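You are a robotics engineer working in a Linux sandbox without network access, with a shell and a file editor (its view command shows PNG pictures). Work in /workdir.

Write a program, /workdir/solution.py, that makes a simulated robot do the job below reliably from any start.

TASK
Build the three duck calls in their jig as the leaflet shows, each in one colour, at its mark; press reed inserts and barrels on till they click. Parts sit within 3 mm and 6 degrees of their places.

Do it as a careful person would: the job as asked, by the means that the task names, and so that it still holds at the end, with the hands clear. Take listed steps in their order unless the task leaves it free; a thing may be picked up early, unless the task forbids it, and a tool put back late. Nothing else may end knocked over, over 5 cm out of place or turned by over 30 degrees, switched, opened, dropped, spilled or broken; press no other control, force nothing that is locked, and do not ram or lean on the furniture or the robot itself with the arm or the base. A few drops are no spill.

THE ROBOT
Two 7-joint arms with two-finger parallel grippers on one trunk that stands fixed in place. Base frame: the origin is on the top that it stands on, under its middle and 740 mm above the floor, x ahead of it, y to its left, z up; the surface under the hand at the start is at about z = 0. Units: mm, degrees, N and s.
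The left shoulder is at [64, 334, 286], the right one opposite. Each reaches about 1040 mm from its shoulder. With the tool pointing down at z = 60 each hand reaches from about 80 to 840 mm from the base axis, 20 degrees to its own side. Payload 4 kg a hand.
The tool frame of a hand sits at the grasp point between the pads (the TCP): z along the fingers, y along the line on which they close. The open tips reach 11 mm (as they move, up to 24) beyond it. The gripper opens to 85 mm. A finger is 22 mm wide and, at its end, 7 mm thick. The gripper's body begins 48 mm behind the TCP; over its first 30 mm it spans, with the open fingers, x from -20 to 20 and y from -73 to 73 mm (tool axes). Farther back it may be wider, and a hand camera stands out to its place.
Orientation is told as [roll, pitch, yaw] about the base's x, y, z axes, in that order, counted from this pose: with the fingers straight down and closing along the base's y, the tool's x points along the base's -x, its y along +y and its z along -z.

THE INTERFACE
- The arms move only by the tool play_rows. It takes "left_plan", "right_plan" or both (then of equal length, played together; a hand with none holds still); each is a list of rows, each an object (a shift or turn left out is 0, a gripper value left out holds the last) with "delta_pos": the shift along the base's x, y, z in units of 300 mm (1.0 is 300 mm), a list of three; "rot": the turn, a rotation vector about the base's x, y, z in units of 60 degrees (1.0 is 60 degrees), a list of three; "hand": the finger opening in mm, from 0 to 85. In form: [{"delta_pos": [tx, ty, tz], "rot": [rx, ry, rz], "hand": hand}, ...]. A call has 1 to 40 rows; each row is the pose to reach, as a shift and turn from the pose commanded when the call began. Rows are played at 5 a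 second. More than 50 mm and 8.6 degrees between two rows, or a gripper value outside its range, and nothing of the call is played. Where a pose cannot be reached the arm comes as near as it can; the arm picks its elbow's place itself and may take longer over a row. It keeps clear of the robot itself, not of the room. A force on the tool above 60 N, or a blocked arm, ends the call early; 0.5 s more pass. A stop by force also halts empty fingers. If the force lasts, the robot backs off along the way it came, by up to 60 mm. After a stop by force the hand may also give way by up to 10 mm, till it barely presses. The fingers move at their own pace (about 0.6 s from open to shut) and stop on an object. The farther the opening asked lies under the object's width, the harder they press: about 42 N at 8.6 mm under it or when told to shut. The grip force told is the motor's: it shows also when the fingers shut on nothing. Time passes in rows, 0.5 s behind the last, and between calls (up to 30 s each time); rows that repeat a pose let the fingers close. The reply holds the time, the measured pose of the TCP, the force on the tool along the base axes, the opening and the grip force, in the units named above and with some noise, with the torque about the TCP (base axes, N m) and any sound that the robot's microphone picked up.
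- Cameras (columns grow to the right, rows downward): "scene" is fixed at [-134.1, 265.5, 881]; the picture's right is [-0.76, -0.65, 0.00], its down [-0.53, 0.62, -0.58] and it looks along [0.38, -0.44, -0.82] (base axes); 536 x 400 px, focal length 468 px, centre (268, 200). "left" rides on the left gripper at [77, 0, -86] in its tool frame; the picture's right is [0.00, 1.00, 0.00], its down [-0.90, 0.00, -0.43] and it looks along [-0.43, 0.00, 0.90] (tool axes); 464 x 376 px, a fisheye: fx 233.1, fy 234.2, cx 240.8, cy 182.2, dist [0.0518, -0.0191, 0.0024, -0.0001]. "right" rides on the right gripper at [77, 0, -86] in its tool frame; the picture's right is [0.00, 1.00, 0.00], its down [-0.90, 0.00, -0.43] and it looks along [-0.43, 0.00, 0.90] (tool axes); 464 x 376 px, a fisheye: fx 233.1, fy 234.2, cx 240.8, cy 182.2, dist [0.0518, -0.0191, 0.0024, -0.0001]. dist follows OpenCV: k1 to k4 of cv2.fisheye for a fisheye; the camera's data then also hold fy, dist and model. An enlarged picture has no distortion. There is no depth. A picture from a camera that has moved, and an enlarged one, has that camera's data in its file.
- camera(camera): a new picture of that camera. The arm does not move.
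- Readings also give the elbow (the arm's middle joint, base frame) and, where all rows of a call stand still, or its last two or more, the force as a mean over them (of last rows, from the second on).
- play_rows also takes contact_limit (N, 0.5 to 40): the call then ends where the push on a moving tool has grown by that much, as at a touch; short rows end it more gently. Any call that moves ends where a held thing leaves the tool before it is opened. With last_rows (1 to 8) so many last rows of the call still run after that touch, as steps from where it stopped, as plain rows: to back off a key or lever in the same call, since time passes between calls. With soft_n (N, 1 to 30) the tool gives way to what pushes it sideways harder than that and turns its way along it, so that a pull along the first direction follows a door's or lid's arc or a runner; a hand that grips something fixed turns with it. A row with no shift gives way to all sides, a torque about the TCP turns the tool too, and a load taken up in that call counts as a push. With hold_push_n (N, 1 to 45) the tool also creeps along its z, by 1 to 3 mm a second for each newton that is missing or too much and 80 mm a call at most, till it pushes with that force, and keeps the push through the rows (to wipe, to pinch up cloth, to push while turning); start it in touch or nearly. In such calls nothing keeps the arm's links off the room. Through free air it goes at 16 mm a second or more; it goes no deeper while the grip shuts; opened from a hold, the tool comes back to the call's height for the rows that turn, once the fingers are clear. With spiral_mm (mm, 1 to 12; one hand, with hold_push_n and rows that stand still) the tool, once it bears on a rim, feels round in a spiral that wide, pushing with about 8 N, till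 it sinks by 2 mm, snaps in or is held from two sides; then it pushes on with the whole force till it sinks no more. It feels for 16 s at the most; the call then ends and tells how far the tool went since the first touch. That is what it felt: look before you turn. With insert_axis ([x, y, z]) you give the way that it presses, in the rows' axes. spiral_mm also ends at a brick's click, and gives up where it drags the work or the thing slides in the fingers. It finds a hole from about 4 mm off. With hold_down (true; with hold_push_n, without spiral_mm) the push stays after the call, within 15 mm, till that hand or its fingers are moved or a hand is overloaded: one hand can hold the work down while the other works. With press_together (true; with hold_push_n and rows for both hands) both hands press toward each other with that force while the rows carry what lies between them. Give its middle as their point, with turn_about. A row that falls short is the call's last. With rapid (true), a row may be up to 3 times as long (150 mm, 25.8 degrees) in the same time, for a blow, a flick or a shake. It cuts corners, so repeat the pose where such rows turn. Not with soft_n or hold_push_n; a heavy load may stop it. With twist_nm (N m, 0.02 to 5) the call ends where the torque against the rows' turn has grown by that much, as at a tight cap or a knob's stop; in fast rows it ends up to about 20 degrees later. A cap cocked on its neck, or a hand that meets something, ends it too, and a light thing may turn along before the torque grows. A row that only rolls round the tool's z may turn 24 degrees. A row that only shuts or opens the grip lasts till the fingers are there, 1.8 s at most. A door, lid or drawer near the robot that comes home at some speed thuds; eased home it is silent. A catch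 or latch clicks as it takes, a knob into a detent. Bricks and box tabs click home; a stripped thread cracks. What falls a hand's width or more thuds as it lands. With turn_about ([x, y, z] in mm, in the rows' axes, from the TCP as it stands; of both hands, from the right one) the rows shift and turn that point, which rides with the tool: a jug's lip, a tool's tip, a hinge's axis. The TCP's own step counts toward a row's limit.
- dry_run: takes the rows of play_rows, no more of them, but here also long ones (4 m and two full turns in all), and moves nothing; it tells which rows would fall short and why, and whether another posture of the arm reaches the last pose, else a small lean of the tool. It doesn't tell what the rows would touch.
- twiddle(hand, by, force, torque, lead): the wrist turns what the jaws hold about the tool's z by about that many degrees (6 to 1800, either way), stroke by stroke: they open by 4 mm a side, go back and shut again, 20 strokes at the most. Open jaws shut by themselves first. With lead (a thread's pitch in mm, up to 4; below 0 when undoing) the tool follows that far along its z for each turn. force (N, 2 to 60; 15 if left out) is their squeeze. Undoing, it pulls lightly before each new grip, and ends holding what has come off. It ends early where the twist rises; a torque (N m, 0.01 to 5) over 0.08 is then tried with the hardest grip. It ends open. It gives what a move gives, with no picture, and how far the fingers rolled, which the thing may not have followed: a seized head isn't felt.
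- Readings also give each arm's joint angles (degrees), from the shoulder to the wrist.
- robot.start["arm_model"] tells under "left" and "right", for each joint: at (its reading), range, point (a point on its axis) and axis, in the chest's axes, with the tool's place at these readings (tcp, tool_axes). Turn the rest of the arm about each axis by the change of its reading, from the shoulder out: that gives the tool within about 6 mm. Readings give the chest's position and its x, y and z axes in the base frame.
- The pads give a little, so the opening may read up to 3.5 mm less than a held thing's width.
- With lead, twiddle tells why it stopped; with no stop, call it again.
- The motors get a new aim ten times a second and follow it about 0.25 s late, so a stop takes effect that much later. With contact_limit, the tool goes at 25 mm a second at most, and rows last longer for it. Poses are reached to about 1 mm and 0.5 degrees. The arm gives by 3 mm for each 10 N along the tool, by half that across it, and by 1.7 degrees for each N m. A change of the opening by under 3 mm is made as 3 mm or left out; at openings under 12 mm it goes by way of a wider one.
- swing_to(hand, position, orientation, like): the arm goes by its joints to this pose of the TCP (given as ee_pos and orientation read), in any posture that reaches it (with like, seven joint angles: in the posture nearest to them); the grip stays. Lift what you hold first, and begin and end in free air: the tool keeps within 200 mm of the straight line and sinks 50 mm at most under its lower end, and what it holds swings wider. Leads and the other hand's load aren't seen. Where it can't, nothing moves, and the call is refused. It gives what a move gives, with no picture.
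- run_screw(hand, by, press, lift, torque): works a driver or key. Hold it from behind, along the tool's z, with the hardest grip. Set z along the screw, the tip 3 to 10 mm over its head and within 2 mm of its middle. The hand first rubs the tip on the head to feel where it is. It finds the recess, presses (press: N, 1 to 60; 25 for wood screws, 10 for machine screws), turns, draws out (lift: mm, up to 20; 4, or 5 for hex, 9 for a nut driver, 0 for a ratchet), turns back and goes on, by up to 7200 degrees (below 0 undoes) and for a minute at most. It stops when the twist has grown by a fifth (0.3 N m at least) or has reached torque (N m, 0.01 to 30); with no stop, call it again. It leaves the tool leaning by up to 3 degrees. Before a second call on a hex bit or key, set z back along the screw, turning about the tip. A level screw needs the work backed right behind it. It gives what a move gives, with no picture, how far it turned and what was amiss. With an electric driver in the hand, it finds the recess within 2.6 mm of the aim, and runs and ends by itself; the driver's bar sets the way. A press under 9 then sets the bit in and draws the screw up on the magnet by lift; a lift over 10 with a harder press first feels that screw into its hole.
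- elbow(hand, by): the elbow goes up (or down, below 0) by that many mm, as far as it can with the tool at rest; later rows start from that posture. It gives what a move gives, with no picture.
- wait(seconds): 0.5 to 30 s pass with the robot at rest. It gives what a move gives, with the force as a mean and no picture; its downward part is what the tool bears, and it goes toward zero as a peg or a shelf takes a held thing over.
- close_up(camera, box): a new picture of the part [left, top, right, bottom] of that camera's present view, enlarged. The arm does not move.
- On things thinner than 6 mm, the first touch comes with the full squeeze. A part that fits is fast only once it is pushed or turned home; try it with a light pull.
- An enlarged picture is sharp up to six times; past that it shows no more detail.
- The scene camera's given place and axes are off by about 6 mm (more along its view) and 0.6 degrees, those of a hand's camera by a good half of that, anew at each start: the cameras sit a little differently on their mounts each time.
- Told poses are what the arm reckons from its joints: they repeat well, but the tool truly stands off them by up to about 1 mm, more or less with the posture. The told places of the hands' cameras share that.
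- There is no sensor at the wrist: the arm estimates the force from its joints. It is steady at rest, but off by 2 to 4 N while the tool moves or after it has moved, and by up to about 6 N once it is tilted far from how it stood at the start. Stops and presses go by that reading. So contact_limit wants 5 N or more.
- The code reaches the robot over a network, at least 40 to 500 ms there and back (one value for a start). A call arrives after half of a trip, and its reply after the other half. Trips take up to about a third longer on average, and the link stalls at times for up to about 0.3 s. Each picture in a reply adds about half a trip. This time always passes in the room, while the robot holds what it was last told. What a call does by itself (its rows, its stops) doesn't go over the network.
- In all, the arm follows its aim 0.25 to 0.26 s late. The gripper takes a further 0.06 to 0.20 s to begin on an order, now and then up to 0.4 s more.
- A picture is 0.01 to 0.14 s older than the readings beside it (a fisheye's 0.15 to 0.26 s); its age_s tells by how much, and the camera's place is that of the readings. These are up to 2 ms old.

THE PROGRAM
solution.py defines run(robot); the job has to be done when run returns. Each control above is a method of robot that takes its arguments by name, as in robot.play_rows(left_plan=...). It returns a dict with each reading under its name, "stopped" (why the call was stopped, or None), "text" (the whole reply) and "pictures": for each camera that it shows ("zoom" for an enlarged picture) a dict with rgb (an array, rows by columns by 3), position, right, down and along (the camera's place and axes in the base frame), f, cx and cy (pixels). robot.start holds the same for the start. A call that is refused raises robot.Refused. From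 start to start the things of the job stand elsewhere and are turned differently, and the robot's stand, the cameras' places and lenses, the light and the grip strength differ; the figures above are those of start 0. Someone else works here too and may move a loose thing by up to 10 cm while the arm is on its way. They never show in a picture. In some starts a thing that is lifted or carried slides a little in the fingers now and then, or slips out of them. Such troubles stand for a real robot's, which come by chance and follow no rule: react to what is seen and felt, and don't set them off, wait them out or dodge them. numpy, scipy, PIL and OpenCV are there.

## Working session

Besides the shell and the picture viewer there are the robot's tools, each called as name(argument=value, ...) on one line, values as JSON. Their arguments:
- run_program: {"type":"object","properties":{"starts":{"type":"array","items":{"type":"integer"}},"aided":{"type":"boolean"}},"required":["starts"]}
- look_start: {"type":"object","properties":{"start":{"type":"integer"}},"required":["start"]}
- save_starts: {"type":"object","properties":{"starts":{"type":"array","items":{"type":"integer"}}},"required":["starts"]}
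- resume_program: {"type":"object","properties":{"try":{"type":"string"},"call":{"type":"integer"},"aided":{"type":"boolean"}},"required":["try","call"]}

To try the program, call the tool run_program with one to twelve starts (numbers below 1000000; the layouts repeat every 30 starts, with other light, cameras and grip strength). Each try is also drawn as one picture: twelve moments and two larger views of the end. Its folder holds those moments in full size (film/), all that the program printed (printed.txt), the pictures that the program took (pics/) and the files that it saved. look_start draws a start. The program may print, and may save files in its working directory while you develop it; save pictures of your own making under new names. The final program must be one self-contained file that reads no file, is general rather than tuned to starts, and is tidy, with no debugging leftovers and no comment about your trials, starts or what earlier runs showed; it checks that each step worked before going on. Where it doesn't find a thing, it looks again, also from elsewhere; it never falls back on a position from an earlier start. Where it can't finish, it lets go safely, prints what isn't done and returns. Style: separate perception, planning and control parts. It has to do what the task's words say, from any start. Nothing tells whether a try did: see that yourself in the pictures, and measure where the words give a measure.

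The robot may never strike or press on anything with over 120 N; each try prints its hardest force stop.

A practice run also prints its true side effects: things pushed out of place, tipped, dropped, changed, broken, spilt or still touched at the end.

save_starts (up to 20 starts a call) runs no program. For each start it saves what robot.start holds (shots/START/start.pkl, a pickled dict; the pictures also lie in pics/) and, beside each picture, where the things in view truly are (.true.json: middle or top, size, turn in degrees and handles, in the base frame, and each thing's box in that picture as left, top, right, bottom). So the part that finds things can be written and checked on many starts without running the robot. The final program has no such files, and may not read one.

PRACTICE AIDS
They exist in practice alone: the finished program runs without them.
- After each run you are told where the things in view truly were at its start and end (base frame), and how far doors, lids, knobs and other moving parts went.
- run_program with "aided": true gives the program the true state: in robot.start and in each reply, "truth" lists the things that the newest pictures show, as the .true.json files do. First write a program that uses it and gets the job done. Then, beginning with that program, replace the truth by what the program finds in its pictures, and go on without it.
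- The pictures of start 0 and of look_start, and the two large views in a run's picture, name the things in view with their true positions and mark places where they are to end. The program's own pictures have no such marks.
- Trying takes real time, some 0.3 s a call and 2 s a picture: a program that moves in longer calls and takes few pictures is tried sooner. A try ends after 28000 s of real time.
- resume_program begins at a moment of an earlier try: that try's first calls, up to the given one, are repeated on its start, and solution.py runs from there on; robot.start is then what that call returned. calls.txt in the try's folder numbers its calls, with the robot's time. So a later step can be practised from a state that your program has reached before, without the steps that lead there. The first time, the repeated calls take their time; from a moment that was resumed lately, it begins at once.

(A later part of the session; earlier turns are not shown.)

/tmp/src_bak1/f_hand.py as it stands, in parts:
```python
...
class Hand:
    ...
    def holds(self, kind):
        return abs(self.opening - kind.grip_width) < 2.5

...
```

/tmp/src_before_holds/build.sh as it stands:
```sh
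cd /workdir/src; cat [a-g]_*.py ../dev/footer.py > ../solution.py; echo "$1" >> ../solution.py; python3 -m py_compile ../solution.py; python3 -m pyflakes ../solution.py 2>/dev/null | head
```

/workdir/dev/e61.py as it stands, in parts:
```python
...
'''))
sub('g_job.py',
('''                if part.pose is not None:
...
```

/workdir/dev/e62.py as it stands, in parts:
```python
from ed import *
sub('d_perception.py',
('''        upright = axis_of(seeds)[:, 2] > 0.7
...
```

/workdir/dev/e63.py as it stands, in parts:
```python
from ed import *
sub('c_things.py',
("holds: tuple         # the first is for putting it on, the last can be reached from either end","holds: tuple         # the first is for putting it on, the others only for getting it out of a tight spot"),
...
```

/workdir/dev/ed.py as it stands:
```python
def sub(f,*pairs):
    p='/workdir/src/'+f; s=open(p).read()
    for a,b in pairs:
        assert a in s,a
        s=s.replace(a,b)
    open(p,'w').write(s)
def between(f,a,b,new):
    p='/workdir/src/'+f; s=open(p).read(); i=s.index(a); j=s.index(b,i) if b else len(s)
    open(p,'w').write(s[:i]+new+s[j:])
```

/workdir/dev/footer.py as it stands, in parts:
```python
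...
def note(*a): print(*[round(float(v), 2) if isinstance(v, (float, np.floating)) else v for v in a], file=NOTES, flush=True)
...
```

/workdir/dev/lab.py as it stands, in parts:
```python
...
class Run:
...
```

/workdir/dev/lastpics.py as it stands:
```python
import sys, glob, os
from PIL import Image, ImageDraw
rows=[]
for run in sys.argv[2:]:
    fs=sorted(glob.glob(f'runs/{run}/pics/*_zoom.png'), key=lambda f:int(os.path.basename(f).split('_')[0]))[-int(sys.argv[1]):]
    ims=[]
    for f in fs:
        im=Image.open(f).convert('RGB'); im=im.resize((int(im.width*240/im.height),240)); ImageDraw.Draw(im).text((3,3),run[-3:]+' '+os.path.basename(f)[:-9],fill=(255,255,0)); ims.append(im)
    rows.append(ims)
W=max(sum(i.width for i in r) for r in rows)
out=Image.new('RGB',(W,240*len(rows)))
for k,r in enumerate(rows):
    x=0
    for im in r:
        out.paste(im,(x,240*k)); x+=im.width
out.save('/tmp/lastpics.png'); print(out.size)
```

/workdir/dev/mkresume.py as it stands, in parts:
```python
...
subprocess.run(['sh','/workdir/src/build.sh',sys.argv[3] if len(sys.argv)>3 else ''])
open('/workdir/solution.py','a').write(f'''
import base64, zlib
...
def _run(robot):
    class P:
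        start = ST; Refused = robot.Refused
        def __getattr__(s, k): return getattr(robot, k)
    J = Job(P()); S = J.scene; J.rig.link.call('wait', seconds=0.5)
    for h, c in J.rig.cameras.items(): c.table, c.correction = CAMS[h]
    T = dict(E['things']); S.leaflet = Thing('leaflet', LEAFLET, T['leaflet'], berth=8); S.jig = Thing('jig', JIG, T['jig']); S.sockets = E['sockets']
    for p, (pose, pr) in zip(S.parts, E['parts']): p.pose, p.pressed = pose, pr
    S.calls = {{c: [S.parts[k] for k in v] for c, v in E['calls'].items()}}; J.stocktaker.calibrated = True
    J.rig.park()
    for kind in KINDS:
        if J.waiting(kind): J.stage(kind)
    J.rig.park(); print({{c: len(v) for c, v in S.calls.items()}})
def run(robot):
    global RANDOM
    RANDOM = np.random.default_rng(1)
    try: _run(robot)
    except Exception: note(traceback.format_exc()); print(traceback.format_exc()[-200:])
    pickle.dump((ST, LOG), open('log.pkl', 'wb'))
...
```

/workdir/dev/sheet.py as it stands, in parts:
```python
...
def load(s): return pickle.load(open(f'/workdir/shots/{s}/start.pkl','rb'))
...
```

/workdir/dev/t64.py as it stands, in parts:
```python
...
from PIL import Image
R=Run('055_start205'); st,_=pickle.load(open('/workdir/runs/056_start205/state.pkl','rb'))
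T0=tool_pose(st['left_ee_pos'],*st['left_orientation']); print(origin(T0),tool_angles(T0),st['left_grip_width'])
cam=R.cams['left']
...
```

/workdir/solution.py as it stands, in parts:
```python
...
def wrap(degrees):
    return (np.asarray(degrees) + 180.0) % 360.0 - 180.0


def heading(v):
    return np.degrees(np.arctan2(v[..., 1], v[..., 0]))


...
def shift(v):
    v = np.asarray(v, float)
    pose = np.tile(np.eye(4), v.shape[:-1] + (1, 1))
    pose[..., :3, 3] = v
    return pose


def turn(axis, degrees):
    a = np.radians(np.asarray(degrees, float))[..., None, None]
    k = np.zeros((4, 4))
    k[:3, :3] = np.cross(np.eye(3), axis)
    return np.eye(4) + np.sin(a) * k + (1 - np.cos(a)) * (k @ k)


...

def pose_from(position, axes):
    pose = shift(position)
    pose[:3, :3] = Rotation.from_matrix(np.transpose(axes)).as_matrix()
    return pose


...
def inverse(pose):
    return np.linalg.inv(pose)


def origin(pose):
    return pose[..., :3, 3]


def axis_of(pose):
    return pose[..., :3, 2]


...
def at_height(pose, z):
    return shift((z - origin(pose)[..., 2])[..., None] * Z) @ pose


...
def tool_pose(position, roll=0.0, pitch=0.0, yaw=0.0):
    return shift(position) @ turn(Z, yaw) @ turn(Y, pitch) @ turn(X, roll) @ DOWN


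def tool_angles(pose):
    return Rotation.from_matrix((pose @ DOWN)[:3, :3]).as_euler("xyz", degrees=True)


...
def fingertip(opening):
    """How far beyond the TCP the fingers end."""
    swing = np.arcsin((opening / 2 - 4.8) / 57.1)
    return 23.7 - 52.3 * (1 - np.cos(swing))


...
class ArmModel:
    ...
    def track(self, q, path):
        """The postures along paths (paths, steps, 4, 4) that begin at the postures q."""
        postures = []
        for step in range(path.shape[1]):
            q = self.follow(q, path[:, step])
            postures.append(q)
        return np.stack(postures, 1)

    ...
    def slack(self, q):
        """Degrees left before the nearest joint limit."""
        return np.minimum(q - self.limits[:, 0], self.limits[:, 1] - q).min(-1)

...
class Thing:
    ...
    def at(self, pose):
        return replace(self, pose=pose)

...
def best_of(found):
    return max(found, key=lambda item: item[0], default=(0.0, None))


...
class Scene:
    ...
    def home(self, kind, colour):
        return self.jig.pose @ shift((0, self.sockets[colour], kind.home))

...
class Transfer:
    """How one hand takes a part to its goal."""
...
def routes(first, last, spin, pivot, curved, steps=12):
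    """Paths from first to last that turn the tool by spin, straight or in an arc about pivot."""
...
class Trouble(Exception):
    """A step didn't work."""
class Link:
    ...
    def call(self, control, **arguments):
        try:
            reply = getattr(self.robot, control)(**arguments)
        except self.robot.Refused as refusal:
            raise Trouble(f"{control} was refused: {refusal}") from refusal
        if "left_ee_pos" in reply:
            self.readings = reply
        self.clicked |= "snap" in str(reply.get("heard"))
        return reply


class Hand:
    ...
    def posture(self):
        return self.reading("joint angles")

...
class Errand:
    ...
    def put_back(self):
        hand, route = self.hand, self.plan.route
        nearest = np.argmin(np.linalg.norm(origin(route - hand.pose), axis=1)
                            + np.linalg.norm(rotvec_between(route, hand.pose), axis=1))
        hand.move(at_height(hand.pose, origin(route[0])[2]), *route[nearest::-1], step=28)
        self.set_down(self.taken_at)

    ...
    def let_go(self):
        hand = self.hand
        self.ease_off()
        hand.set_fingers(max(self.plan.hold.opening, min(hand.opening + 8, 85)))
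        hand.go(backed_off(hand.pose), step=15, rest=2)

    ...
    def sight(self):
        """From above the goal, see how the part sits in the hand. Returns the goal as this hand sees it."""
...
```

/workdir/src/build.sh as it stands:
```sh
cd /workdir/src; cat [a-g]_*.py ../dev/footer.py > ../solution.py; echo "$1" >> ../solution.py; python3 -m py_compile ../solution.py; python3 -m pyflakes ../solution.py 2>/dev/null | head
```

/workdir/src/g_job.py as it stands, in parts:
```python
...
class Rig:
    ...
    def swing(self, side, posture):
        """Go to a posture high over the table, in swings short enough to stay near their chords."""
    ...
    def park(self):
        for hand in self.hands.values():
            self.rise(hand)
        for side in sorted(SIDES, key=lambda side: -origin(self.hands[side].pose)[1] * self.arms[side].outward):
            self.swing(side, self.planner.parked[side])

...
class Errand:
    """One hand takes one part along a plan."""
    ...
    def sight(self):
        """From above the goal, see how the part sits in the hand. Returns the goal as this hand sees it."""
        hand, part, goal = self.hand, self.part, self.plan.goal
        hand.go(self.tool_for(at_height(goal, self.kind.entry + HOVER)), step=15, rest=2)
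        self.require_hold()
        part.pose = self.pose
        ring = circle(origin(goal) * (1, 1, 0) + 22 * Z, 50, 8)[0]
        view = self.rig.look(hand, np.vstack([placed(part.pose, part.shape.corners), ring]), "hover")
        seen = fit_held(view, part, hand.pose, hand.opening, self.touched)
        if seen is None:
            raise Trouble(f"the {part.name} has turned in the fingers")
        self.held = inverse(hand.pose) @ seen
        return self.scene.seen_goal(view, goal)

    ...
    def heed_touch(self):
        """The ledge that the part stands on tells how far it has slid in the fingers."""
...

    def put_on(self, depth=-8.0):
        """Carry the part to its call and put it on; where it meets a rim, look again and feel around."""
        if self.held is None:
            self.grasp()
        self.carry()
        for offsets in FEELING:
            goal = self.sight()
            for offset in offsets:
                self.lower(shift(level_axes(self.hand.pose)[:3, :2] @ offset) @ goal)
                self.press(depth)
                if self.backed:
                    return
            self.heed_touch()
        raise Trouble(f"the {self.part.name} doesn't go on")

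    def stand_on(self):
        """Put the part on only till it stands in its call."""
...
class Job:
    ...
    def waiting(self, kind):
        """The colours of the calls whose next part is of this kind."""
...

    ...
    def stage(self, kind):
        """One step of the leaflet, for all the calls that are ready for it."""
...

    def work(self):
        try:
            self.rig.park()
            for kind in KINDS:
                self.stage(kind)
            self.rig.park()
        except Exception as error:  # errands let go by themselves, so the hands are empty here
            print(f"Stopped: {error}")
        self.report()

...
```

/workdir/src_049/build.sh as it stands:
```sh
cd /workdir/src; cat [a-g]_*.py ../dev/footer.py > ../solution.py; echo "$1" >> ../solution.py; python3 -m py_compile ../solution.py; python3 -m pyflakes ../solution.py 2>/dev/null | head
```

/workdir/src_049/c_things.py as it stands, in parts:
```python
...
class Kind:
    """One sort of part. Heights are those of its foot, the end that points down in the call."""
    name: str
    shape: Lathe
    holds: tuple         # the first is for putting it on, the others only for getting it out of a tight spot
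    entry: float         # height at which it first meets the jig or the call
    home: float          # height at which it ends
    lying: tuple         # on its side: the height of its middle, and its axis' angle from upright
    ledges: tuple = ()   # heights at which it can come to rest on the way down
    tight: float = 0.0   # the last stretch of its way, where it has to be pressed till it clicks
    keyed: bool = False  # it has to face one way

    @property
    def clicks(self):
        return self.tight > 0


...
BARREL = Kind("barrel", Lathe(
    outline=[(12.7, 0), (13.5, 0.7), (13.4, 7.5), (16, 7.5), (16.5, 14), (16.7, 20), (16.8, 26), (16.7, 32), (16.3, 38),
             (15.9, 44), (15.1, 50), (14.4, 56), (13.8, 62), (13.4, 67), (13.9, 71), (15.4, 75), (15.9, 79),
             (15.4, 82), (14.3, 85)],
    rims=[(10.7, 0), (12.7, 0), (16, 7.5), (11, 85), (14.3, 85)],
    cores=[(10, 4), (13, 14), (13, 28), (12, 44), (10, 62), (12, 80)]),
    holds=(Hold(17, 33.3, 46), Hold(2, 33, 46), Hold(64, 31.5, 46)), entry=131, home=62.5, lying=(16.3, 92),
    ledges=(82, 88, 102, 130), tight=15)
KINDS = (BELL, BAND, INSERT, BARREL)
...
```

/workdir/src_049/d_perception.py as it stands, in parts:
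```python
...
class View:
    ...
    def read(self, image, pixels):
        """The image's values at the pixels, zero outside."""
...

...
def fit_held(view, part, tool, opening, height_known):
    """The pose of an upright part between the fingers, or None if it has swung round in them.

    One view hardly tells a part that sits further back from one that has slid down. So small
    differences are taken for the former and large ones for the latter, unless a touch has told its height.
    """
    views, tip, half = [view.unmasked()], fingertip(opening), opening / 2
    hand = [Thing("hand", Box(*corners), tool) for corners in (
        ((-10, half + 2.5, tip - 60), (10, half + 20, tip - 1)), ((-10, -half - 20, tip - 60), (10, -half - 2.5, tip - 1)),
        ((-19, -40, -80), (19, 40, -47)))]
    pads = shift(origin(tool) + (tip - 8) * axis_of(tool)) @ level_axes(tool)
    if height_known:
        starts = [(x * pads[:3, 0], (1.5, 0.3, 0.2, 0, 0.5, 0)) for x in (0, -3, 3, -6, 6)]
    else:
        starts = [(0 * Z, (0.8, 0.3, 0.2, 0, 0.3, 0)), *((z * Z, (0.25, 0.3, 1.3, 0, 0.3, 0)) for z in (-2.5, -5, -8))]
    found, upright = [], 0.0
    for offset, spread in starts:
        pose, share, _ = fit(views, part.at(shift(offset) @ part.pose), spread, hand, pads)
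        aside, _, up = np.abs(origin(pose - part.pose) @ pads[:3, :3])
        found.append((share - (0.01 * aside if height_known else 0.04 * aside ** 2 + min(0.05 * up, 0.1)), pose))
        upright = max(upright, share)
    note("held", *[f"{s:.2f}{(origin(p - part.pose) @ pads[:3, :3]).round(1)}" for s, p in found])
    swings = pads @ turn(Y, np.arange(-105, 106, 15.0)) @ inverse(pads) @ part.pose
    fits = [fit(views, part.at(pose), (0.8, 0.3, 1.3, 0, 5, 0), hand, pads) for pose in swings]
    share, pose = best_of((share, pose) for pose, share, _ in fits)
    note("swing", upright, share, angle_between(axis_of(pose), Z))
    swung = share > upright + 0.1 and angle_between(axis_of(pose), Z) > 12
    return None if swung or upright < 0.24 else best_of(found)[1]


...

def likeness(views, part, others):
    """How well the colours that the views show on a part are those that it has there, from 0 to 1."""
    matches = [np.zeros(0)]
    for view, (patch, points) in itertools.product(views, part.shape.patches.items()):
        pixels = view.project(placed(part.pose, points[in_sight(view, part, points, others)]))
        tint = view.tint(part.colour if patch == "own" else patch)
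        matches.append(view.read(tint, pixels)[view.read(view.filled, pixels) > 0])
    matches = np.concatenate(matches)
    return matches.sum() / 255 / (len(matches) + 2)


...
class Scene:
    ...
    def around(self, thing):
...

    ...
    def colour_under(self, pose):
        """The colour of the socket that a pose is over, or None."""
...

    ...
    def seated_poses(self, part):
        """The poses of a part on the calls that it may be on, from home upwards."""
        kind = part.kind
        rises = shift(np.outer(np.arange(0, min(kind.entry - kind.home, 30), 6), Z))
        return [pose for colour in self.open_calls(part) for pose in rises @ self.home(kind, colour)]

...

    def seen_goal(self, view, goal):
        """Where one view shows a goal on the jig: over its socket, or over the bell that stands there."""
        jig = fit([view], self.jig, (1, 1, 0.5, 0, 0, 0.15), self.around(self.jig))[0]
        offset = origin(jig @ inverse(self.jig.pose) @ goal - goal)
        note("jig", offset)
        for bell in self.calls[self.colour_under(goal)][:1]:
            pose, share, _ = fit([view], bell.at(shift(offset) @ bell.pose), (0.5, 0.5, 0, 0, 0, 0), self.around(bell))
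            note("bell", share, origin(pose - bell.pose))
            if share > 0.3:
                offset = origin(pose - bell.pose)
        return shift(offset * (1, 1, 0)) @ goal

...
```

View /workdir/view/a.png

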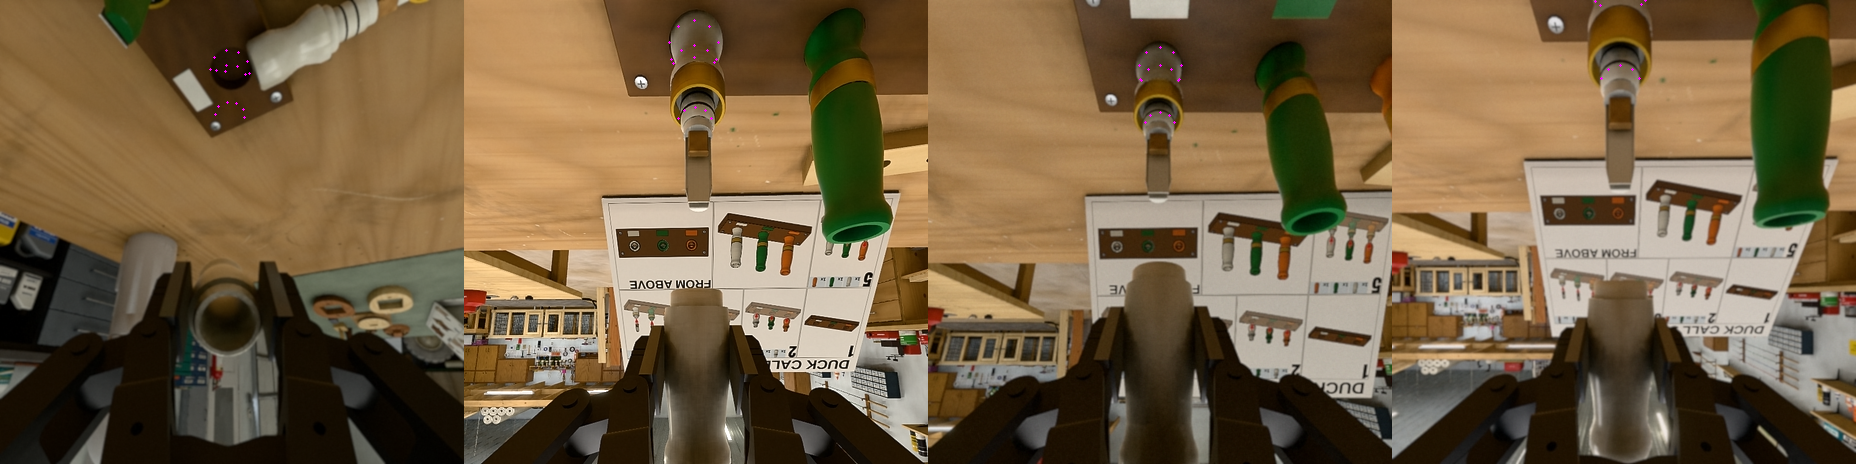

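```bash
cd /workdir; cp -r src src_053; cat > /tmp/e.py <<'E'
exec(open('/workdir/dev/ed.py').read())
sub('c_things.py',
('''    holds: tuple         # the first is for putting it on, the others only for getting it out of a tight spot
    entry: float         # height at which it first meets the jig or the call
    home: float          # height at which it ends
    lying: tuple         # on its side: the height of its middle, and its axis' angle from upright
    ledges: tuple = ()   # heights at which it can come to rest on the way down
    tight: float = 0.0   # the last stretch of its way, where it has to be pressed till it clicks
    keyed: bool = False  # it has to face one way
''','''    holds: tuple          # the first is for putting it on, the others only for getting it out of a tight spot
    entry: float          # height at which it first meets the jig or the call
    home: float           # height at which it ends
    lying: tuple          # on its side: the height of its middle, and its axis' angle from upright
    ledges: tuple = ()    # heights at which it can come to rest on the way down
    binding: float = 0.0  # height below which it can bind on the insert, but no longer fall off it
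    tight: float = 0.0    # the last stretch of its way, where it has to be pressed till it clicks
    keyed: bool = False   # it has to face one way
'''),
('ledges=(82, 88, 102, 130), tight=15)','ledges=(82, 88, 102, 130), binding=114, tight=15)'))
sub('d_perception.py',
('share > upright + 0.1 and','share > upright + 0.07 and'),
('''def likeness(views, part, others):
    """How well the colours that the views show on a part are those that it has there, from 0 to 1."""
''','''def colour_matches(views, part, others):
    """For the points of a part that are in sight, how well they show the colour that it has there, from 0 to 1."""
'''),
('''    matches = np.concatenate(matches)
    return matches.sum() / 255 / (len(matches) + 2)
''','''    return np.concatenate(matches) / 255


def likeness(views, part, others):
    matches = colour_matches(views, part, others)
    return matches.sum() / (len(matches) + 2)
'''),
('min(kind.entry - kind.home, 30), 6)','min(kind.entry - kind.home, 45), 6)'),
('''    def seen_goal(self, view, goal):''','''    def confirm_call(self, view, colour):
        """Whether a call is still in its socket. If its bell plainly isn't, its parts count as loose again."""
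        for bell in self.calls[colour][:1]:
            matches = colour_matches([view], bell, self.around(bell))
            note("call", len(matches), matches.sum())
            if len(matches) >= 8 and matches.mean() < 0.08:
                self.calls[colour].clear()
                return False
        return True

    def seen_goal(self, view, goal):'''))
sub('g_job.py',
('''        seen = fit_held(view''','''        if not self.scene.confirm_call(view, self.scene.colour_under(goal)):
            raise Trouble("the call isn't in its socket")
        seen = fit_held(view'''),
('''        """Carry the part to its call and put it on; where it meets a rim, look again and feel around."""
''','''        """Carry the part to its call and put it on; where it meets a rim, look again and feel around.

        A part that may have bound is left where it is: lifting it could draw the whole call out of its socket.
        """
'''),
('''                if self.backed:
                    return
            self.heed_touch()''','''                if self.backed:
                    return
                if origin(self.pose)[2] < self.kind.binding:
                    self.backed = True
                    raise Trouble(f"the {self.part.name} sticks on its way down")
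            self.heed_touch()'''))
E
python3 /tmp/e.py
cat >> dev/footer.py <<'E'
SWINGS = []; BLIND = [False]; SWUNG = set()
_grasp = Errand.grasp
def grasp(e):
    _grasp(e); BLIND[0] = False
    if e.kind is BARREL and SWINGS and id(e.part) not in SWUNG:
        SWUNG.add(id(e.part)); a, BLIND[0] = SWINGS.pop(0); P = shift((fingertip(e.hand.opening) - 8) * Z)
        e.held = P @ turn(Y, a) @ inverse(P) @ e.held; note('SWING', a, BLIND[0])
Errand.grasp = grasp
E
cat > dev/swing.sh <<'E'
# swing.sh RUN PIC "SWINGS"
cd /workdir; python3 dev/mkresume.py $1 $2 "SWINGS[:] = $3"
sed -i 's/return None if swung or upright < 0.24 else/return None if (swung or upright < 0.24) and not BLIND[0] else/' solution.py
E
for r in 108 114 121 143 151 176; do echo $r $(grep -n -B3 -m1 '^== .* barrel' runs/052_start$r/notes.txt | head -0) $(awk '/^pic .* check/{p=$2;t=$5} /^== .* barrel/{print p,t; exit}' runs/052_start$r/notes.txt) $(wc -l < runs/052_start$r/calls.txt); done; grep -c . runs/052_start176/notes.txt; grep '^==' runs/052_start176/notes.txt runs/052_start108/notes.txt | cut -c1-150
```

```text
108 113 829.4 687
114 175 1238.0 1052
121 117 873.5 754
143 170 993.2 844
151 117 962.8 704
176 113 835.9 753
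313
runs/052_start176/notes.txt:== orange bell left 2.09 put_on [  0.   0. 180.] [  0.    0.  179.9]
runs/052_start176/notes.txt:== green bell right 0.0 put_on [  0.   0. -90.] [  0.    0.  -90.1]
runs/052_start176/notes.txt:== white bell right 0.58 put_on [  0.   0. 120.] [  0.    0.  119.9]
runs/052_start176/notes.txt:== brass band right 1.83 put_on [  0.   0. -90.] [  0.    0.  -90.1]
runs/052_start176/notes.txt:== brass band left 2.32 put_on [   0.    0. -150.] [   0.     0.  -150.1]
runs/052_start176/notes.txt:== brass band left 3.06 put_on [ 0.  0. 60.] [ 0.   0.  59.9]
runs/052_start176/notes.txt:== orange insert right 4.37 put_on [  0.     0.   158.11] [  0.    0.  179.9]
runs/052_start176/notes.txt:== green insert right 5.0 put_on [  0.     0.   158.11] [  0.    0.  179.9]
runs/052_start176/notes.txt:== white insert left 9.66 put_on [  0.   -30.   158.11] [  0.  -30.  179.9]
runs/052_start176/notes.txt:== orange barrel left 2.37 lay_down [ 0.  -2.  24.4] [  0.   -2.  -35.6]
runs/052_start176/notes.txt:== orange barrel left 2.07 put_on [  0.    47.   144.14] [   0.    -45.   -150.09]
runs/052_start176/notes.txt:== green barrel left 9.43 lay_down [ -0.     2.   -87.67] [ -0.     2.   -87.67]
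runs/052_start176/notes.txt:== green barrel right 2.91 put_on [  0.    57.   -87.38] [  0.  -35.   -0.1]
runs/052_start176/notes.txt:== white barrel left -3.21 stroke [  0.     0.   175.84] [  0.     0.   175.84]
runs/052_start176/notes.txt:== white barrel left -2.93 stroke [  0.     0.   178.23] [  0.     0.   178.23]
runs/052_start176/notes.txt:== white barrel right 5.22 lay_down [  0.     2.   -92.67] [  0.     2.   -92.67]
runs/052_start176/notes.txt:== white barrel right 2.5 put_on [ -0.    47.   -92.07] [  0.  -45.  149.9]
runs/052_start108/notes.txt:== orange bell right 1.88 put_on [  0. -15. 120.] [  0.   -15.   120.07]
runs/052_start108/notes.txt:== green bell right 0.0 put_on [   0.    0. -120.] [   0.      0.   -119.93]
runs/052_start108/notes.txt:== white bell right 0.44 put_on [   0.    0. -150.] [   0.      0.   -149.93]
runs/052_start108/notes.txt:== brass band left 1.82 put_on [ 0.  0. 30.] [ 0.    0.   30.07]
runs/052_start108/notes.txt:== brass band left 1.37 put_on [   0.    0. -150.] [   0.      0.   -149.93]
runs/052_start108/notes.txt:== brass band left 4.5 put_on [   0.  -30. -150.] [   0.    -30.   -119.93]
runs/052_start108/notes.txt:== orange insert left 3.8 put_on [ 0.    0.   15.93] [0.   0.   0.07]
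runs/052_start108/notes.txt:== green insert left 3.64 put_on [ 0.    0.   15.93] [0.   0.   0.07]
runs/052_start108/notes.txt:== white insert left 2.29 put_on [ 0.    0.   15.93] [0.   0.   0.07]
runs/052_start108/notes.txt:== orange barrel left -4.37 stroke [ 0.    0.   83.16] [ 0.    0.   83.16]
runs/052_start108/notes.txt:== orange barrel left 7.14 lay_down [  0.    32.   172.12] [  0.    32.   -97.88]
runs/052_start108/notes.txt:== orange barrel right 0.98 put_on [  0.    47.   -98.04] [  0.   -45.   -29.93]
runs/052_start108/notes.txt:== green barrel right 15.5 put_on [   0.    -27.   -166.62] [  0.    65.   150.07]
runs/052_start108/notes.txt:== white barrel left 4.41 lay_down [ -0.    47.   129.71] [-0.   47.   69.71]
runs/052_start108/notes.txt:== white barrel right 4.18 put_on [ 0.   47.   68.92] [  0.   -45.   120.07]
```

```bash
cd /workdir; for r in 121 151; do grep close_up runs/052_start$r/calls.txt | sed -n 118p; grep '^== .* barrel' runs/052_start$r/notes.txt | cut -c1-120; done; sh dev/swing.sh 052_start121 117 "[(14,True),(-14,True),(19,True)]"
```

```text
447 873.7 s close_up
== orange barrel right 11.45 lay_down [  0.    38.   -94.32] [  0.    38.   -94.32]
== orange barrel left 1.68 put_on [-0.  47.  85.9] [   0.    -45.   -119.73]
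== green barrel left 2.87 put_on [-0.   47.   70.08] [ -0.   -45.     0.25]
== white barrel left -0.1 stroke [-58.     0.   -12.83] [-58.     0.   -12.83]
== white barrel left 0.22 stroke [ 58.    -0.   169.56] [ 58.    -0.   169.56]
== white barrel right 1.84 lay_down [-0.   -2.   78.84] [-0.   -2.   78.84]
== white barrel left 1.57 lay_down [  0.    50.   143.33] [ -0. -38. -90.]
== white barrel right 4.5 put_on [  0.    47.   -89.76] [  0.   -45.    90.25]
455 963.2 s close_up
== orange barrel right 11.44 lay_down [  0.   38.  -94.7] [  0.   38.  -94.7]
== orange barrel left 1.68 put_on [-0.  47.  85.5] [   0.    -45.   -119.95]
== green barrel left 3.28 put_on [-0.  47.  70.3] [ -0.   -45.     0.05]
== white barrel left -0.14 stroke [-58.     0.   -12.71] [-58.     0.   -12.71]
== white barrel left 5.06 lay_down [   0.      2.   -101.06] [   0.      2.   -161.06]
== white barrel right 2.0 put_on [   0.     47.   -162.16] [  0.   -45.   120.05]
```

```bash
cd /workdir; sed -i 's/if e.kind is BARREL and SWINGS and id(e.part) not in SWUNG:/if e.kind is BARREL and SWINGS and id(e.part) not in SWUNG and abs(origin(e.plan.goal)[2] - BARREL.home) < 1:/' dev/footer.py; for r in 114 143; do grep '^== .* barrel' runs/052_start$r/notes.txt | cut -c1-120; done; grep close_up runs/052_start143/calls.txt | sed -n 171p;  grep close_up runs/052_start108/calls.txt | sed -n 114p; sh dev/swing.sh 052_start121 117 "[(14,True),(-14,True),(19,True)]"
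```

```text
== orange barrel left 3.58 put_on [-0.  47.  53.7] [  -0.    -45.   -150.05]
== green barrel left 6.12 put_on [   0.    -47.   -128.25] [ 0.   45.   -0.05]
== green barrel left 8.16 put_on [   0.    -47.   -146.62] [ 0.   45.   -0.05]
== green barrel left 2.77 lay_down [ 0.   37.   36.45] [ 0.   37.   96.45]
== green barrel left 2.85 put_on [ 0.   47.   97.14] [  0.   -45.   179.95]
== white barrel right 10.4 lay_down [  0.   -37.    -2.76] [  0.   -37.    57.24]
== white barrel right 3.32 put_on [  -0.     47.   -122.71] [  0.   -45.   179.94]
== orange barrel left 2.97 put_on [-0.   57.   91.48] [  0.  -35.   59.9]
== green barrel right 9.45 lay_down [ -0.    47.   -63.66] [ -0.    47.   -93.66]
== green barrel right 1.47 put_on [ -0.    47.   -93.12] [ -0.  -45.   -0.1]
== green barrel right 2.16 put_on [  0.    47.   -86.97] [ -0.   -45.    -0.11]
== white barrel right 4.87 put_on [ -0.    37.   -28.29] [  0.  -55.  119.9]
564 993.3 s close_up
439 829.6 s close_up
```

resume_program(try="052_start121", call=447)

```text
start 121: the program ran to its end; ended at 2681 s after 973 calls; force stops 0; side effects: none; picture: runs/057_start121/film.png
truly, at the start (base frame, mm): orange call bell middle [346.0, 249.0, 37.0], turned -67.0 degrees; brass band middle [369.0, -484.0, 7.0], turned 30.0 degrees; green call bell middle [93.0, 166.0, 37.0], turned 180.0 degrees; brass band middle [512.0, -337.0, 7.0], turned 89.0 degrees; white call bell middle [177.0, -120.0, 37.0], turned -1.0 degrees; brass band middle [285.0, -433.0, 7.0], turned 63.0 degrees; orange reed insert middle [312.0, 65.0, 39.0], turned -61.0 degrees; orange call barrel middle [61.0, -477.0, 16.0], turned 85.0 degrees; green reed insert middle [289.0, 108.0, 39.0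], turned -61.0 degrees; green call barrel middle [415.0, -204.0, 16.0], turned 70.0 degrees; white reed insert middle [266.0, 150.0, 39.0], turned -61.0 degrees; white call barrel middle [367.0, -145.0, 16.0], turned -103.0 degrees; duck call set leaflet middle [577.0, -61.0, 133.0], turned -93.0 degrees; reed block middle [289.0, 108.0, 10.0], turned -61.0 degrees
truly, at the end (base frame, mm): orange call bell middle [308.0, -81.0, 45.0], turned -67.0 degrees; brass band middle [308.0, -250.0, 63.0], turned 16.0 degrees; green call bell middle [307.0, -165.0, 45.0], turned 179.0 degrees; brass band middle [308.0, -81.0, 63.0], turned 89.0 degrees; white call bell middle [308.0, -250.0, 45.0], turned 0.0 degrees; brass band middle [308.0, -166.0, 63.0], turned 62.0 degrees; orange reed insert middle [308.0, -81.0, 95.0], turned -90.0 degrees; green reed insert middle [307.0, -165.0, 95.0], turned -91.0 degrees; green call barrel middle [307.0, -165.0, 105.0], turned 176.0 degrees; white reed insert middle [308.0, -250.0, 95.0], turned -89.0 degrees; white call barrel middle [308.0, -251.0, 105.0], turned -15.0 degrees
orange call: the orange barrel sticks on its way down
green call: the green barrel sticks on its way down
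white call: the right hand ended 274 mm short: stopped in row 6 (right hand): the held thing left the tool; the commanded pose is now the measured one
white call: the white barrel doesn't go on
{'orange': 4, 'green': 4, 'white': 4}
```

```bash
cd /workdir; grep -E '^(==|SWING|swing|lowered|pressed|TROUBLE|call |examine|home\?|verify|done|grip)' runs/057_start121/notes.txt | cut -c1-170; python3 dev/lastpics.py 6 057_start121
```

```text
== orange barrel right 11.45 lay_down [  0.   38.  -94.3] [  0.   38.  -94.3]
grip 33.3 [-0.03 -0.83 -0.19] [ 0.8 -0.8  0. ]
examine orange barrel [0.89 0.5  0.39 0.39] 1.44 (array([ 417.17, -390.4 ,   16.28]), array([ 0.08,  1.  , -0.02]), array([-0.  , -0.02, -1.  ]))
== orange barrel left 1.68 put_on [ 0.   47.   85.52] [   0.    -45.   -119.74]
grip 32.9 [0.56 0.49 0.35] [ 1.5 -0.8  0.2]
SWING 14 True
call 17 16.02
swing 0.55 0.68 9.27
lowered [-0.52 -0.34 69.  ] [-1.   0.3  2.8]
pressed [ 0.5   1.32 68.84] [-1.   0.6 10.1] False
call 19 18.0
swing 0.45 0.66 14.79
lowered [-0.   -0.72 67.45] [ 0.2  0.8 -1.7]
pressed [ 1.53  0.54 67.13] [ 0.2  2.6 12.1] False
lowered [-0.19 -0.19 67.49] [0.5 1.3 1.3]
pressed [ 0.22 -0.24 67.18] [-0.1  1.3 12.1] False
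lowered [-0.2  -0.93 67.75] [-1.7  1.3  1.9]
pressed [ 1.3   1.95 67.44] [-0.9  2.  11.4] False
call 19 18.8
swing 0.4 0.59 6.76
lowered [ 0.65 -0.75 67.96] [1.3 0.3 2.8]
pressed [ 1.69  0.53 67.72] [2.  0.9 9.6] False
lowered [-0.11 -0.26 67.58] [1.3 0.  1.1]
pressed [-1.06 -2.61 67.38] [ 1.2  0.8 11.8] False
lowered [-0.38 -0.38 67.92] [-0.8  1.4  2.5]
pressed [ 2.68  2.71 67.52] [-0.4  2.  12.1] False
lowered [ 0.17 -0.25 67.82] [-0.3  0.7 -0.3]
pressed [ 2.92 -0.41 67.52] [ 0.4  2.5 12.3] False
lowered [-0.23 -0.22 67.99] [1.3 1.2 1.5]
pressed [-0.32  1.53 67.56] [ 1.4  0.9 12.2] False
lowered [-0.43 -0.34 67.61] [-0.8  0.1  2.7]
pressed [-1.99 -3.91 60.26] [-1.6 -0.9  9.2] False
lowered [ 0.62  0.34 24.24] [-0.5 -0.1  1.7]
pressed [ 3.67  5.44 24.16] [0.  1.8 9.2] False
TROUBLE 1251.8 the orange barrel sticks on its way down
examine orange barrel [0.28 0.21 0.19 0.16] 1.21 (array([307.23, -83.41, 118.84]), array([-0.03, -0.07,  1.  ]), array([1.  , 0.  , 0.03]))
== orange barrel left 0.08 press_home [   0.      4.32 -114.24] [   0.      0.   -114.23]
grip 34.4 [ 0.12  0.05 -0.39] [0.6 0.4 2. ]
pressed [ 0.6  -0.98 -0.46] [-1.7  5.9 17.3] True
done 1.49
home? [0. 0. 0.] 0.0 0.0
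== green barrel left 2.5 put_on [-0.   47.   70.55] [ -0.   -45.     0.25]
grip 32.9 [-0.57  0.26  0.05] [-0.8 -1.9  0.8]
SWING -14 True
call 13 12.44
swing 0.53 0.68 15.78
lowered [-0.22 -0.33 69.49] [-1.2  1.2  0.6]
pressed [ 0.62 -1.2  68.89] [-0.5  2.   9.4] False
call 14 13.58
swing 0.52 0.64 17.17
lowered [ 0.22 -1.27 68.08] [-1.8 -2.   0.8]
pressed [ 0.74 -2.1  67.88] [-0.4 -0.4 10.1] False
lowered [ 1.16 -0.06 67.35] [ 1.1 -1.  -0.3]
pressed [ 3.56 -1.07 24.57] [ 3.6  1.6 10.2] False
TROUBLE 1565.5 the green barrel sticks on its way down
examine green barrel [0.19 0.18 0.16 0.16] 1.17 (array([ 312.51, -167.52,  118.68]), array([ 0.1 , -0.05,  0.99]), array([ 0.99,  0.01, -0.1 ]))
== green barrel left 2.14 press_home [ 6.37  0.   64.16] [ 0.    0.   64.16]
grip 34.8 [0.2  0.03 0.37] [-0.1  0.1 -0.1]
pressed [ 0.73 -0.69 -0.55] [-2.2  2.2 16.4] True
done 1.38
home? [0. 0. 0.] 0.0 0.0
== white barrel left -0.11 stroke [-58.     0.   -12.82] [-58.     0.   -12.82]
examine white barrel [0.89 0.54 0.41 0.39] 1.35 (array([ 381.39, -148.07,   15.54]), array([-0.21, -0.98, -0.03]), array([ 0.01,  0.03, -1.  ]))
== white barrel right 3.03 lay_down [ 0.   -2.   77.74] [ 0.   -2.   77.74]
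grip 32.6 [ 0.35 -0.06 -0.36] [ 0.2 -0.7  0. ]
TROUBLE 1920.6 the right hand ended 274 mm short: stopped in row 6 (right hand): the held thing left the tool; the commanded pose is now the measured one
examine white barrel [0.81 0.66 0.49 0.4 ] 1.5 (array([ 359.08, -141.71,   16.61]), array([-0.03,  1.  , -0.02]), array([ 0.  , -0.02, -1.  ]))
== white barrel right 6.68 stroke [35.    0.    1.54] [35.    0.    1.54]
examine white barrel [0.89 0.53 0.41 0.4 ] 1.4 (array([ 375.55, -141.6 ,   15.83]), array([-0.05,  1.  , -0.03]), array([ 0.  , -0.03, -1.  ]))
== white barrel right 6.08 lay_down [ 0.   17.   92.81] [ 0.   17.   62.81]
grip 32.6 [0.58 0.48 0.63] [0.7 1.1 2.7]
examine white barrel [0.89 0.53 0.38 0.38] 1.42 (array([ 420.23, -419.59,   15.98]), array([ 0.45,  0.89, -0.03]), array([-0.01, -0.03, -1.  ]))
== white barrel right 4.38 put_on [ 0.   27.   62.95] [ -0.   -65.    90.25]
grip 32.6 [ 0.16 -0.31 -0.3 ] [-0.4 -0.6  1.8]
SWING 19 True
call 2 1.0
swing 0.42 0.61 22.08
lowered [ 0.33  0.43 70.07] [-1.2 -1.1  0.8]
pressed [ 0.75  1.62 69.5 ] [-0.3 -2.  10.6] False
call 4 2.89
swing 0.4 0.61 16.3
lowered [-0.56  0.84 68.03] [ 0.3 -0.6  0.8]
pressed [ 0.16  0.65 67.74] [0.2 0.8 9.2] False
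lowered [-0.28  0.73 67.81] [-1.   0.2  1.2]
pressed [-0.1   3.14 67.52] [-0.1 -0.1  9.2] False
lowered [-0.44 -0.19 68.07] [-1.3  1.2  1.8]
pressed [-0.   -1.38 67.78] [-0.6  0.6 11. ] False
call 3 1.78
swing 0.35 0.51 24.7
lowered [-0.39  1.54 67.63] [ 1.  -0.4  1.3]
pressed [-0.07  2.31 67.34] [ 0.1 -1.   9.2] False
lowered [-0.11  0.51 60.97] [-0.6  0.7  2.4]
pressed [ 0.    4.37 60.54] [-0.7  0.4 11. ] False
lowered [ 0.19  0.26 67.74] [-1.7  0.3  0.1]
pressed [-0.   -1.38 67.43] [-1.1 -0.6  9.5] False
lowered [ 0.05 -0.35 67.73] [0.2 1.  1.8]
pressed [-1.17  0.71 67.51] [ 0.4  0.6 10.2] False
lowered [ 0.37  0.2  67.84] [-0.6  2.   2.3]
pressed [ 1.93  1.66 67.33] [-0.3  1.9 10.9] False
lowered [ 0.23  0.76 60.65] [-0.5  0.9  1.8]
pressed [ 0.4   6.67 60.33] [1.1 0.6 9.7] False
lowered [ 0.03  0.04 67.71] [-0.9 -0.8 -0.7]
pressed [ 0.15 -3.06 67.48] [-0.7 -2.  13. ] False
lowered [-0.08  0.84 61.11] [ 0.1 -0.4  1.9]
pressed [-1.74  4.39 60.77] [ 0.4  0.2 10.6] False
lowered [ 0.31 -0.15 67.91] [-1.4 -0.1 -0.4]
pressed [-1.49 -0.5  67.5 ] [-0.7 -1.   9.4] False
lowered [ 0.48 -0.14 67.86] [ 0.2 -1.2 -0.8]
pressed [ 1.72  4.64 60.39] [-0.5 -0.2 11.3] False
lowered [ 0.25  0.4  67.85] [ 2.8 -0.2  1.3]
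pressed [ 2.06 -0.33 67.43] [ 3.  -1.5 10.3] False
TROUBLE 2429.8 the white barrel doesn't go on
examine white barrel [0.89 0.54 0.38 0.38] 1.45 (array([ 420.61, -419.29,   15.88]), array([ 0.46,  0.89, -0.03]), array([-0.01, -0.03, -1.  ]))
== white barrel right 5.31 put_on [ 0.   27.   62.71] [  0.   -65.    90.25]
grip 32.6 [ 0.21 -0.11  0.  ] [1.  2.9 0.3]
call 9 6.39
swing 0.71 0.7 1.72
lowered [ 0.48  0.42 15.83] [ 0.  -0.4  0.4]
pressed [-0.57  0.26 -0.68] [-0.3 -1.9 15.4] True
done 1.61
home? [0. 0. 0.] 0.0 0.0
verify orange barrel 1.23
home? [ 0.32 -0.78 -0.55] 0.34 0.0
verify green barrel 1.12
home? [-0.05 -0.43 -0.67] 0.23 0.0
verify white barrel 1.04
home? [ 0.24  0.03 -0.54] 0.6 0.0
(1440, 240)
```

View /tmp/lastpics.png

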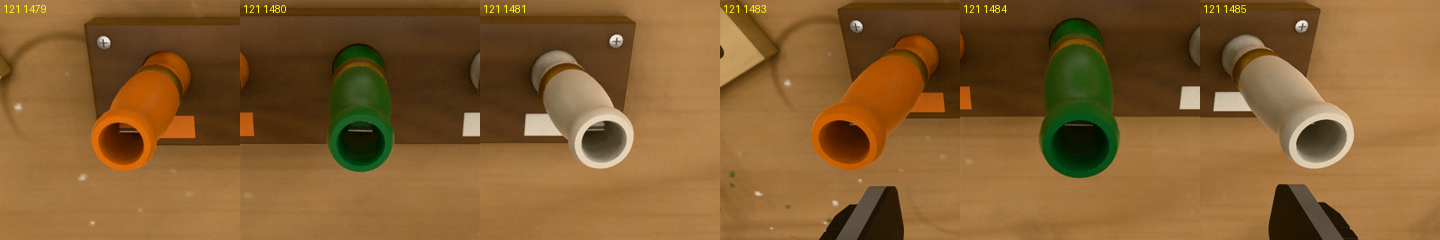

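```bash
cd /workdir; cat > /tmp/e.py <<'E'
exec(open('/workdir/dev/ed.py').read())
sub('g_job.py',
('''    def work(self):
        try:
            self.rig.park()
            for kind in KINDS:
                self.stage(kind)
''','''    def work(self):
        """Go through the leaflet, and once more for a call that was left behind or has come apart."""
        try:
            self.rig.park()
            for kind in KINDS * 2:
                if self.waiting(kind):
                    self.stage(kind)
'''))
E
python3 /tmp/e.py
N=$(awk '/^pic .* check/{p=$2} END{print p}' runs/055_start205/notes.txt); echo $N; grep '^==' runs/055_start205/notes.txt | tail -5; tail -3 runs/055_start205/notes.txt
python3 - <<E
exec(open('/workdir/dev/lab.py').read())
R=Run('055_start205'); print(len(R.log),[ (i,e['tag']) for i,e in enumerate(R.log) if 'things' in e][-8:])
e=[e for e in R.log if 'things' in e][-1]; print(e['calls'],e['sockets']); 
for n,p in e['things']: print(n,origin(p))
E
```

```text
183
== green insert right 4.25 put_on [0.   0.   3.92] [0.   0.   0.06]
== white insert right 5.59 put_on [0.   0.   3.92] [0.   0.   0.06]
== white insert left 1.47 press_home [0.66 2.01 7.97] [0.   0.   0.06]
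== orange barrel right 3.68 put_on [-0.   47.   -5.29] [  0.   -45.     0.06]
== green barrel right 7.0 put_on [-0.  57.  96.8] [  0.   -35.   120.06]
   play 1332.6 2 [313.1 -73.6 103.6] aim [313.18 -73.2  105.61] push [-0.6  0.1  2.8] tq [ 0.23  0.05 -0.02] open 33.1
   play 1334.2 3 [312.3 -73.3 103. ] aim [313.1 -73.6 103.6] push [-0.7 -0.9 -0.4] tq [ 0.1   0.12 -0.03] open 46.0
   play 1336.3 7 [ 331.6 -106.   155.9] aim [ 331.23 -105.64  156.11] push [-1.  -0.2 -2. ] tq [ 0.12  0.21 -0.11] open 46.0
200 [(192, 'check'), (193, 'check'), (194, 'check'), (195, 'pick'), (196, 'hover'), (197, 'done'), (198, 'pick'), (199, 'hover')]
{'orange': [0, 4, 6, 9], 'green': [1, 3, 7], 'white': [2, 5, 8]} {'orange': 85.0, 'green': 0.0, 'white': -85.0}
leaflet [517.82 -77.1    0.  ]
jig [308.04 -64.72   0.  ]
reed block [345.41 234.19   0.  ]
orange bell [307.95  20.28   8.  ]
green bell [308.04 -64.72   8.  ]
white bell [ 308.13 -149.72    8.  ]
brass band [308.04 -64.72  56.  ]
brass band [307.95  20.28  56.  ]
brass band [ 308.13 -149.72   56.  ]
orange insert [307.95  20.28  60.  ]
green insert [308.04 -64.72  60.  ]
white insert [ 308.13 -149.72   60.  ]
orange barrel [307.95  20.28  62.5 ]
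green barrel [307.78 -64.44 175.94]
white barrel [ 389.35 -264.52   17.78]
```

```bash
cd /workdir; diff -r src_053 src | grep '^[<>]' | cut -c1-170
cat > dev/topple.py <<'E'
exec(open('/workdir/dev/lab.py').read())
import subprocess
R=Run('055_start205'); cam=R.cams['left']
L=[l.split() for l in open('/workdir/runs/054_start205/calls.txt')]; cs=[int(l[0]) for l in L if l[3]=='close_up']
fs=sorted(glob.glob('/workdir/runs/054_start205/pics/*_zoom.json'),key=lambda f:int(f.split('/')[-1].split('_')[0]))
j=json.load(open(fs[cs.index(605)]))
grasp=pose_from(j['position'],[j[k] for k in ('right','down','along')])@inverse(cam.mount)@shift(65*Z)
st,_=pickle.load(open('/workdir/runs/056_start205/state.pkl','rb')); T0=tool_pose(st['left_ee_pos'],*st['left_orientation'])
held=inverse(T0)@shift((308,-65.3,176)); print(origin(grasp),tool_angles(grasp),origin(grasp@held),axis_of(grasp@held))
subprocess.run(['python3','/workdir/dev/mkresume.py','055_start205','199'])
s=open('/workdir/solution.py').read()
a=s.index("    J.rig.park()\n    for kind in KINDS:\n        if J.waiting"); b=s.index("def run(robot):",a)
s=s[:a]+f'''    hand = J.rig.hands['left']; arm = J.rig.arms['left']; part = S.parts[10]; grasp = np.array({grasp.tolist()}); held = np.array({held.tolist()})
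    cur = hand.pose; d = wrap(heading(cur[:3, 1]) - heading(grasp[:3, 1])); ways = []
    for spin in (d, d - 360 * np.sign(d)):
        route = routes(at_height(grasp, 220)[None], at_height(cur, 220)[None], np.array([spin]), arm.shoulder * (1, 1, 0), np.array([False]))[0]
        ways.append((arm.slack(arm.track(hand.posture[None], route[::-1][None])).min() - abs(spin) / 100, route))
    note('ways', [w[0] for w in ways], part.name)
    e = Errand(J.rig, S, part, Transfer('left', hand.posture, inverse(held), best_of(ways)[1], S.home(BARREL, 'green'), BARREL.holds[0], 0))
    e.held, e.taken_at, e.backed = held, grasp, False
    try: e.sight()
    except Trouble as t: print(t)
    e.put_back(); S.leads[part.name] = part.at(e.pose).middle; e.let_go(); J.doubted = [part]
    J.work(); print({{c: len(v) for c, v in S.calls.items()}})
'''+s[b:]
open('/workdir/solution.py','w').write(s)
E
python3 dev/topple.py && python3 -m py_compile solution.py && echo built
```

```text
<     holds: tuple         # the first is for putting it on, the others only for getting it out of a tight spot
<     entry: float         # height at which it first meets the jig or the call
<     home: float          # height at which it ends
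<     lying: tuple         # on its side: the height of its middle, and its axis' angle from upright
<     ledges: tuple = ()   # heights at which it can come to rest on the way down
<     tight: float = 0.0   # the last stretch of its way, where it has to be pressed till it clicks
<     keyed: bool = False  # it has to face one way
>     holds: tuple          # the first is for putting it on, the others only for getting it out of a tight spot
>     entry: float          # height at which it first meets the jig or the call
>     home: float           # height at which it ends
>     lying: tuple          # on its side: the height of its middle, and its axis' angle from upright
>     ledges: tuple = ()    # heights at which it can come to rest on the way down
>     binding: float = 0.0  # height below which it can bind on the insert, but no longer fall off it
>     tight: float = 0.0    # the last stretch of its way, where it has to be pressed till it clicks
>     keyed: bool = False   # it has to face one way
<     ledges=(82, 88, 102, 130), tight=15)
>     ledges=(82, 88, 102, 130), binding=114, tight=15)
<     swung = share > upright + 0.1 and angle_between(axis_of(pose), Z) > 12
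>     swung = share > upright + 0.07 and angle_between(axis_of(pose), Z) > 12
< def likeness(views, part, others):
<     """How well the colours that the views show on a part are those that it has there, from 0 to 1."""
> def colour_matches(views, part, others):
>     """For the points of a part that are in sight, how well they show the colour that it has there, from 0 to 1."""
<     matches = np.concatenate(matches)
<     return matches.sum() / 255 / (len(matches) + 2)
>     return np.concatenate(matches) / 255
> 
> 
> def likeness(views, part, others):
>     matches = colour_matches(views, part, others)
>     return matches.sum() / (len(matches) + 2)
<         rises = shift(np.outer(np.arange(0, min(kind.entry - kind.home, 30), 6), Z))
>         rises = shift(np.outer(np.arange(0, min(kind.entry - kind.home, 45), 6), Z))
> 
>     def confirm_call(self, view, colour):
>         """Whether a call is still in its socket. If its bell plainly isn't, its parts count as loose again."""
>         for bell in self.calls[colour][:1]:
>             matches = colour_matches([view], bell, self.around(bell))
>             note("call", len(matches), matches.sum())
>             if len(matches) >= 8 and matches.mean() < 0.08:
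>                 self.calls[colour].clear()
>                 return False
>         return True
>         if not self.scene.confirm_call(view, self.scene.colour_under(goal)):
>             raise Trouble("the call isn't in its socket")
<         """Carry the part to its call and put it on; where it meets a rim, look again and feel around."""
>         """Carry the part to its call and put it on; where it meets a rim, look again and feel around.
> 
>         A part that may have bound is left where it is: lifting it could draw the whole call out of its socket.
>         """
>                 if origin(self.pose)[2] < self.kind.binding:
>                     self.backed = True
>                     raise Trouble(f"the {self.part.name} sticks on its way down")
>         """Go through the leaflet, and once more for a call that was left behind or has come apart."""
<             for kind in KINDS:
<                 self.stage(kind)
>             for kind in KINDS * 2:
>                 if self.waiting(kind):
>                     self.stage(kind)
[ 116.6  -202.06   28.17] [ -0.29  37.02 103.84] [ 125.17 -240.79   16.82] [-0.24  0.97 -0.03]
built
```

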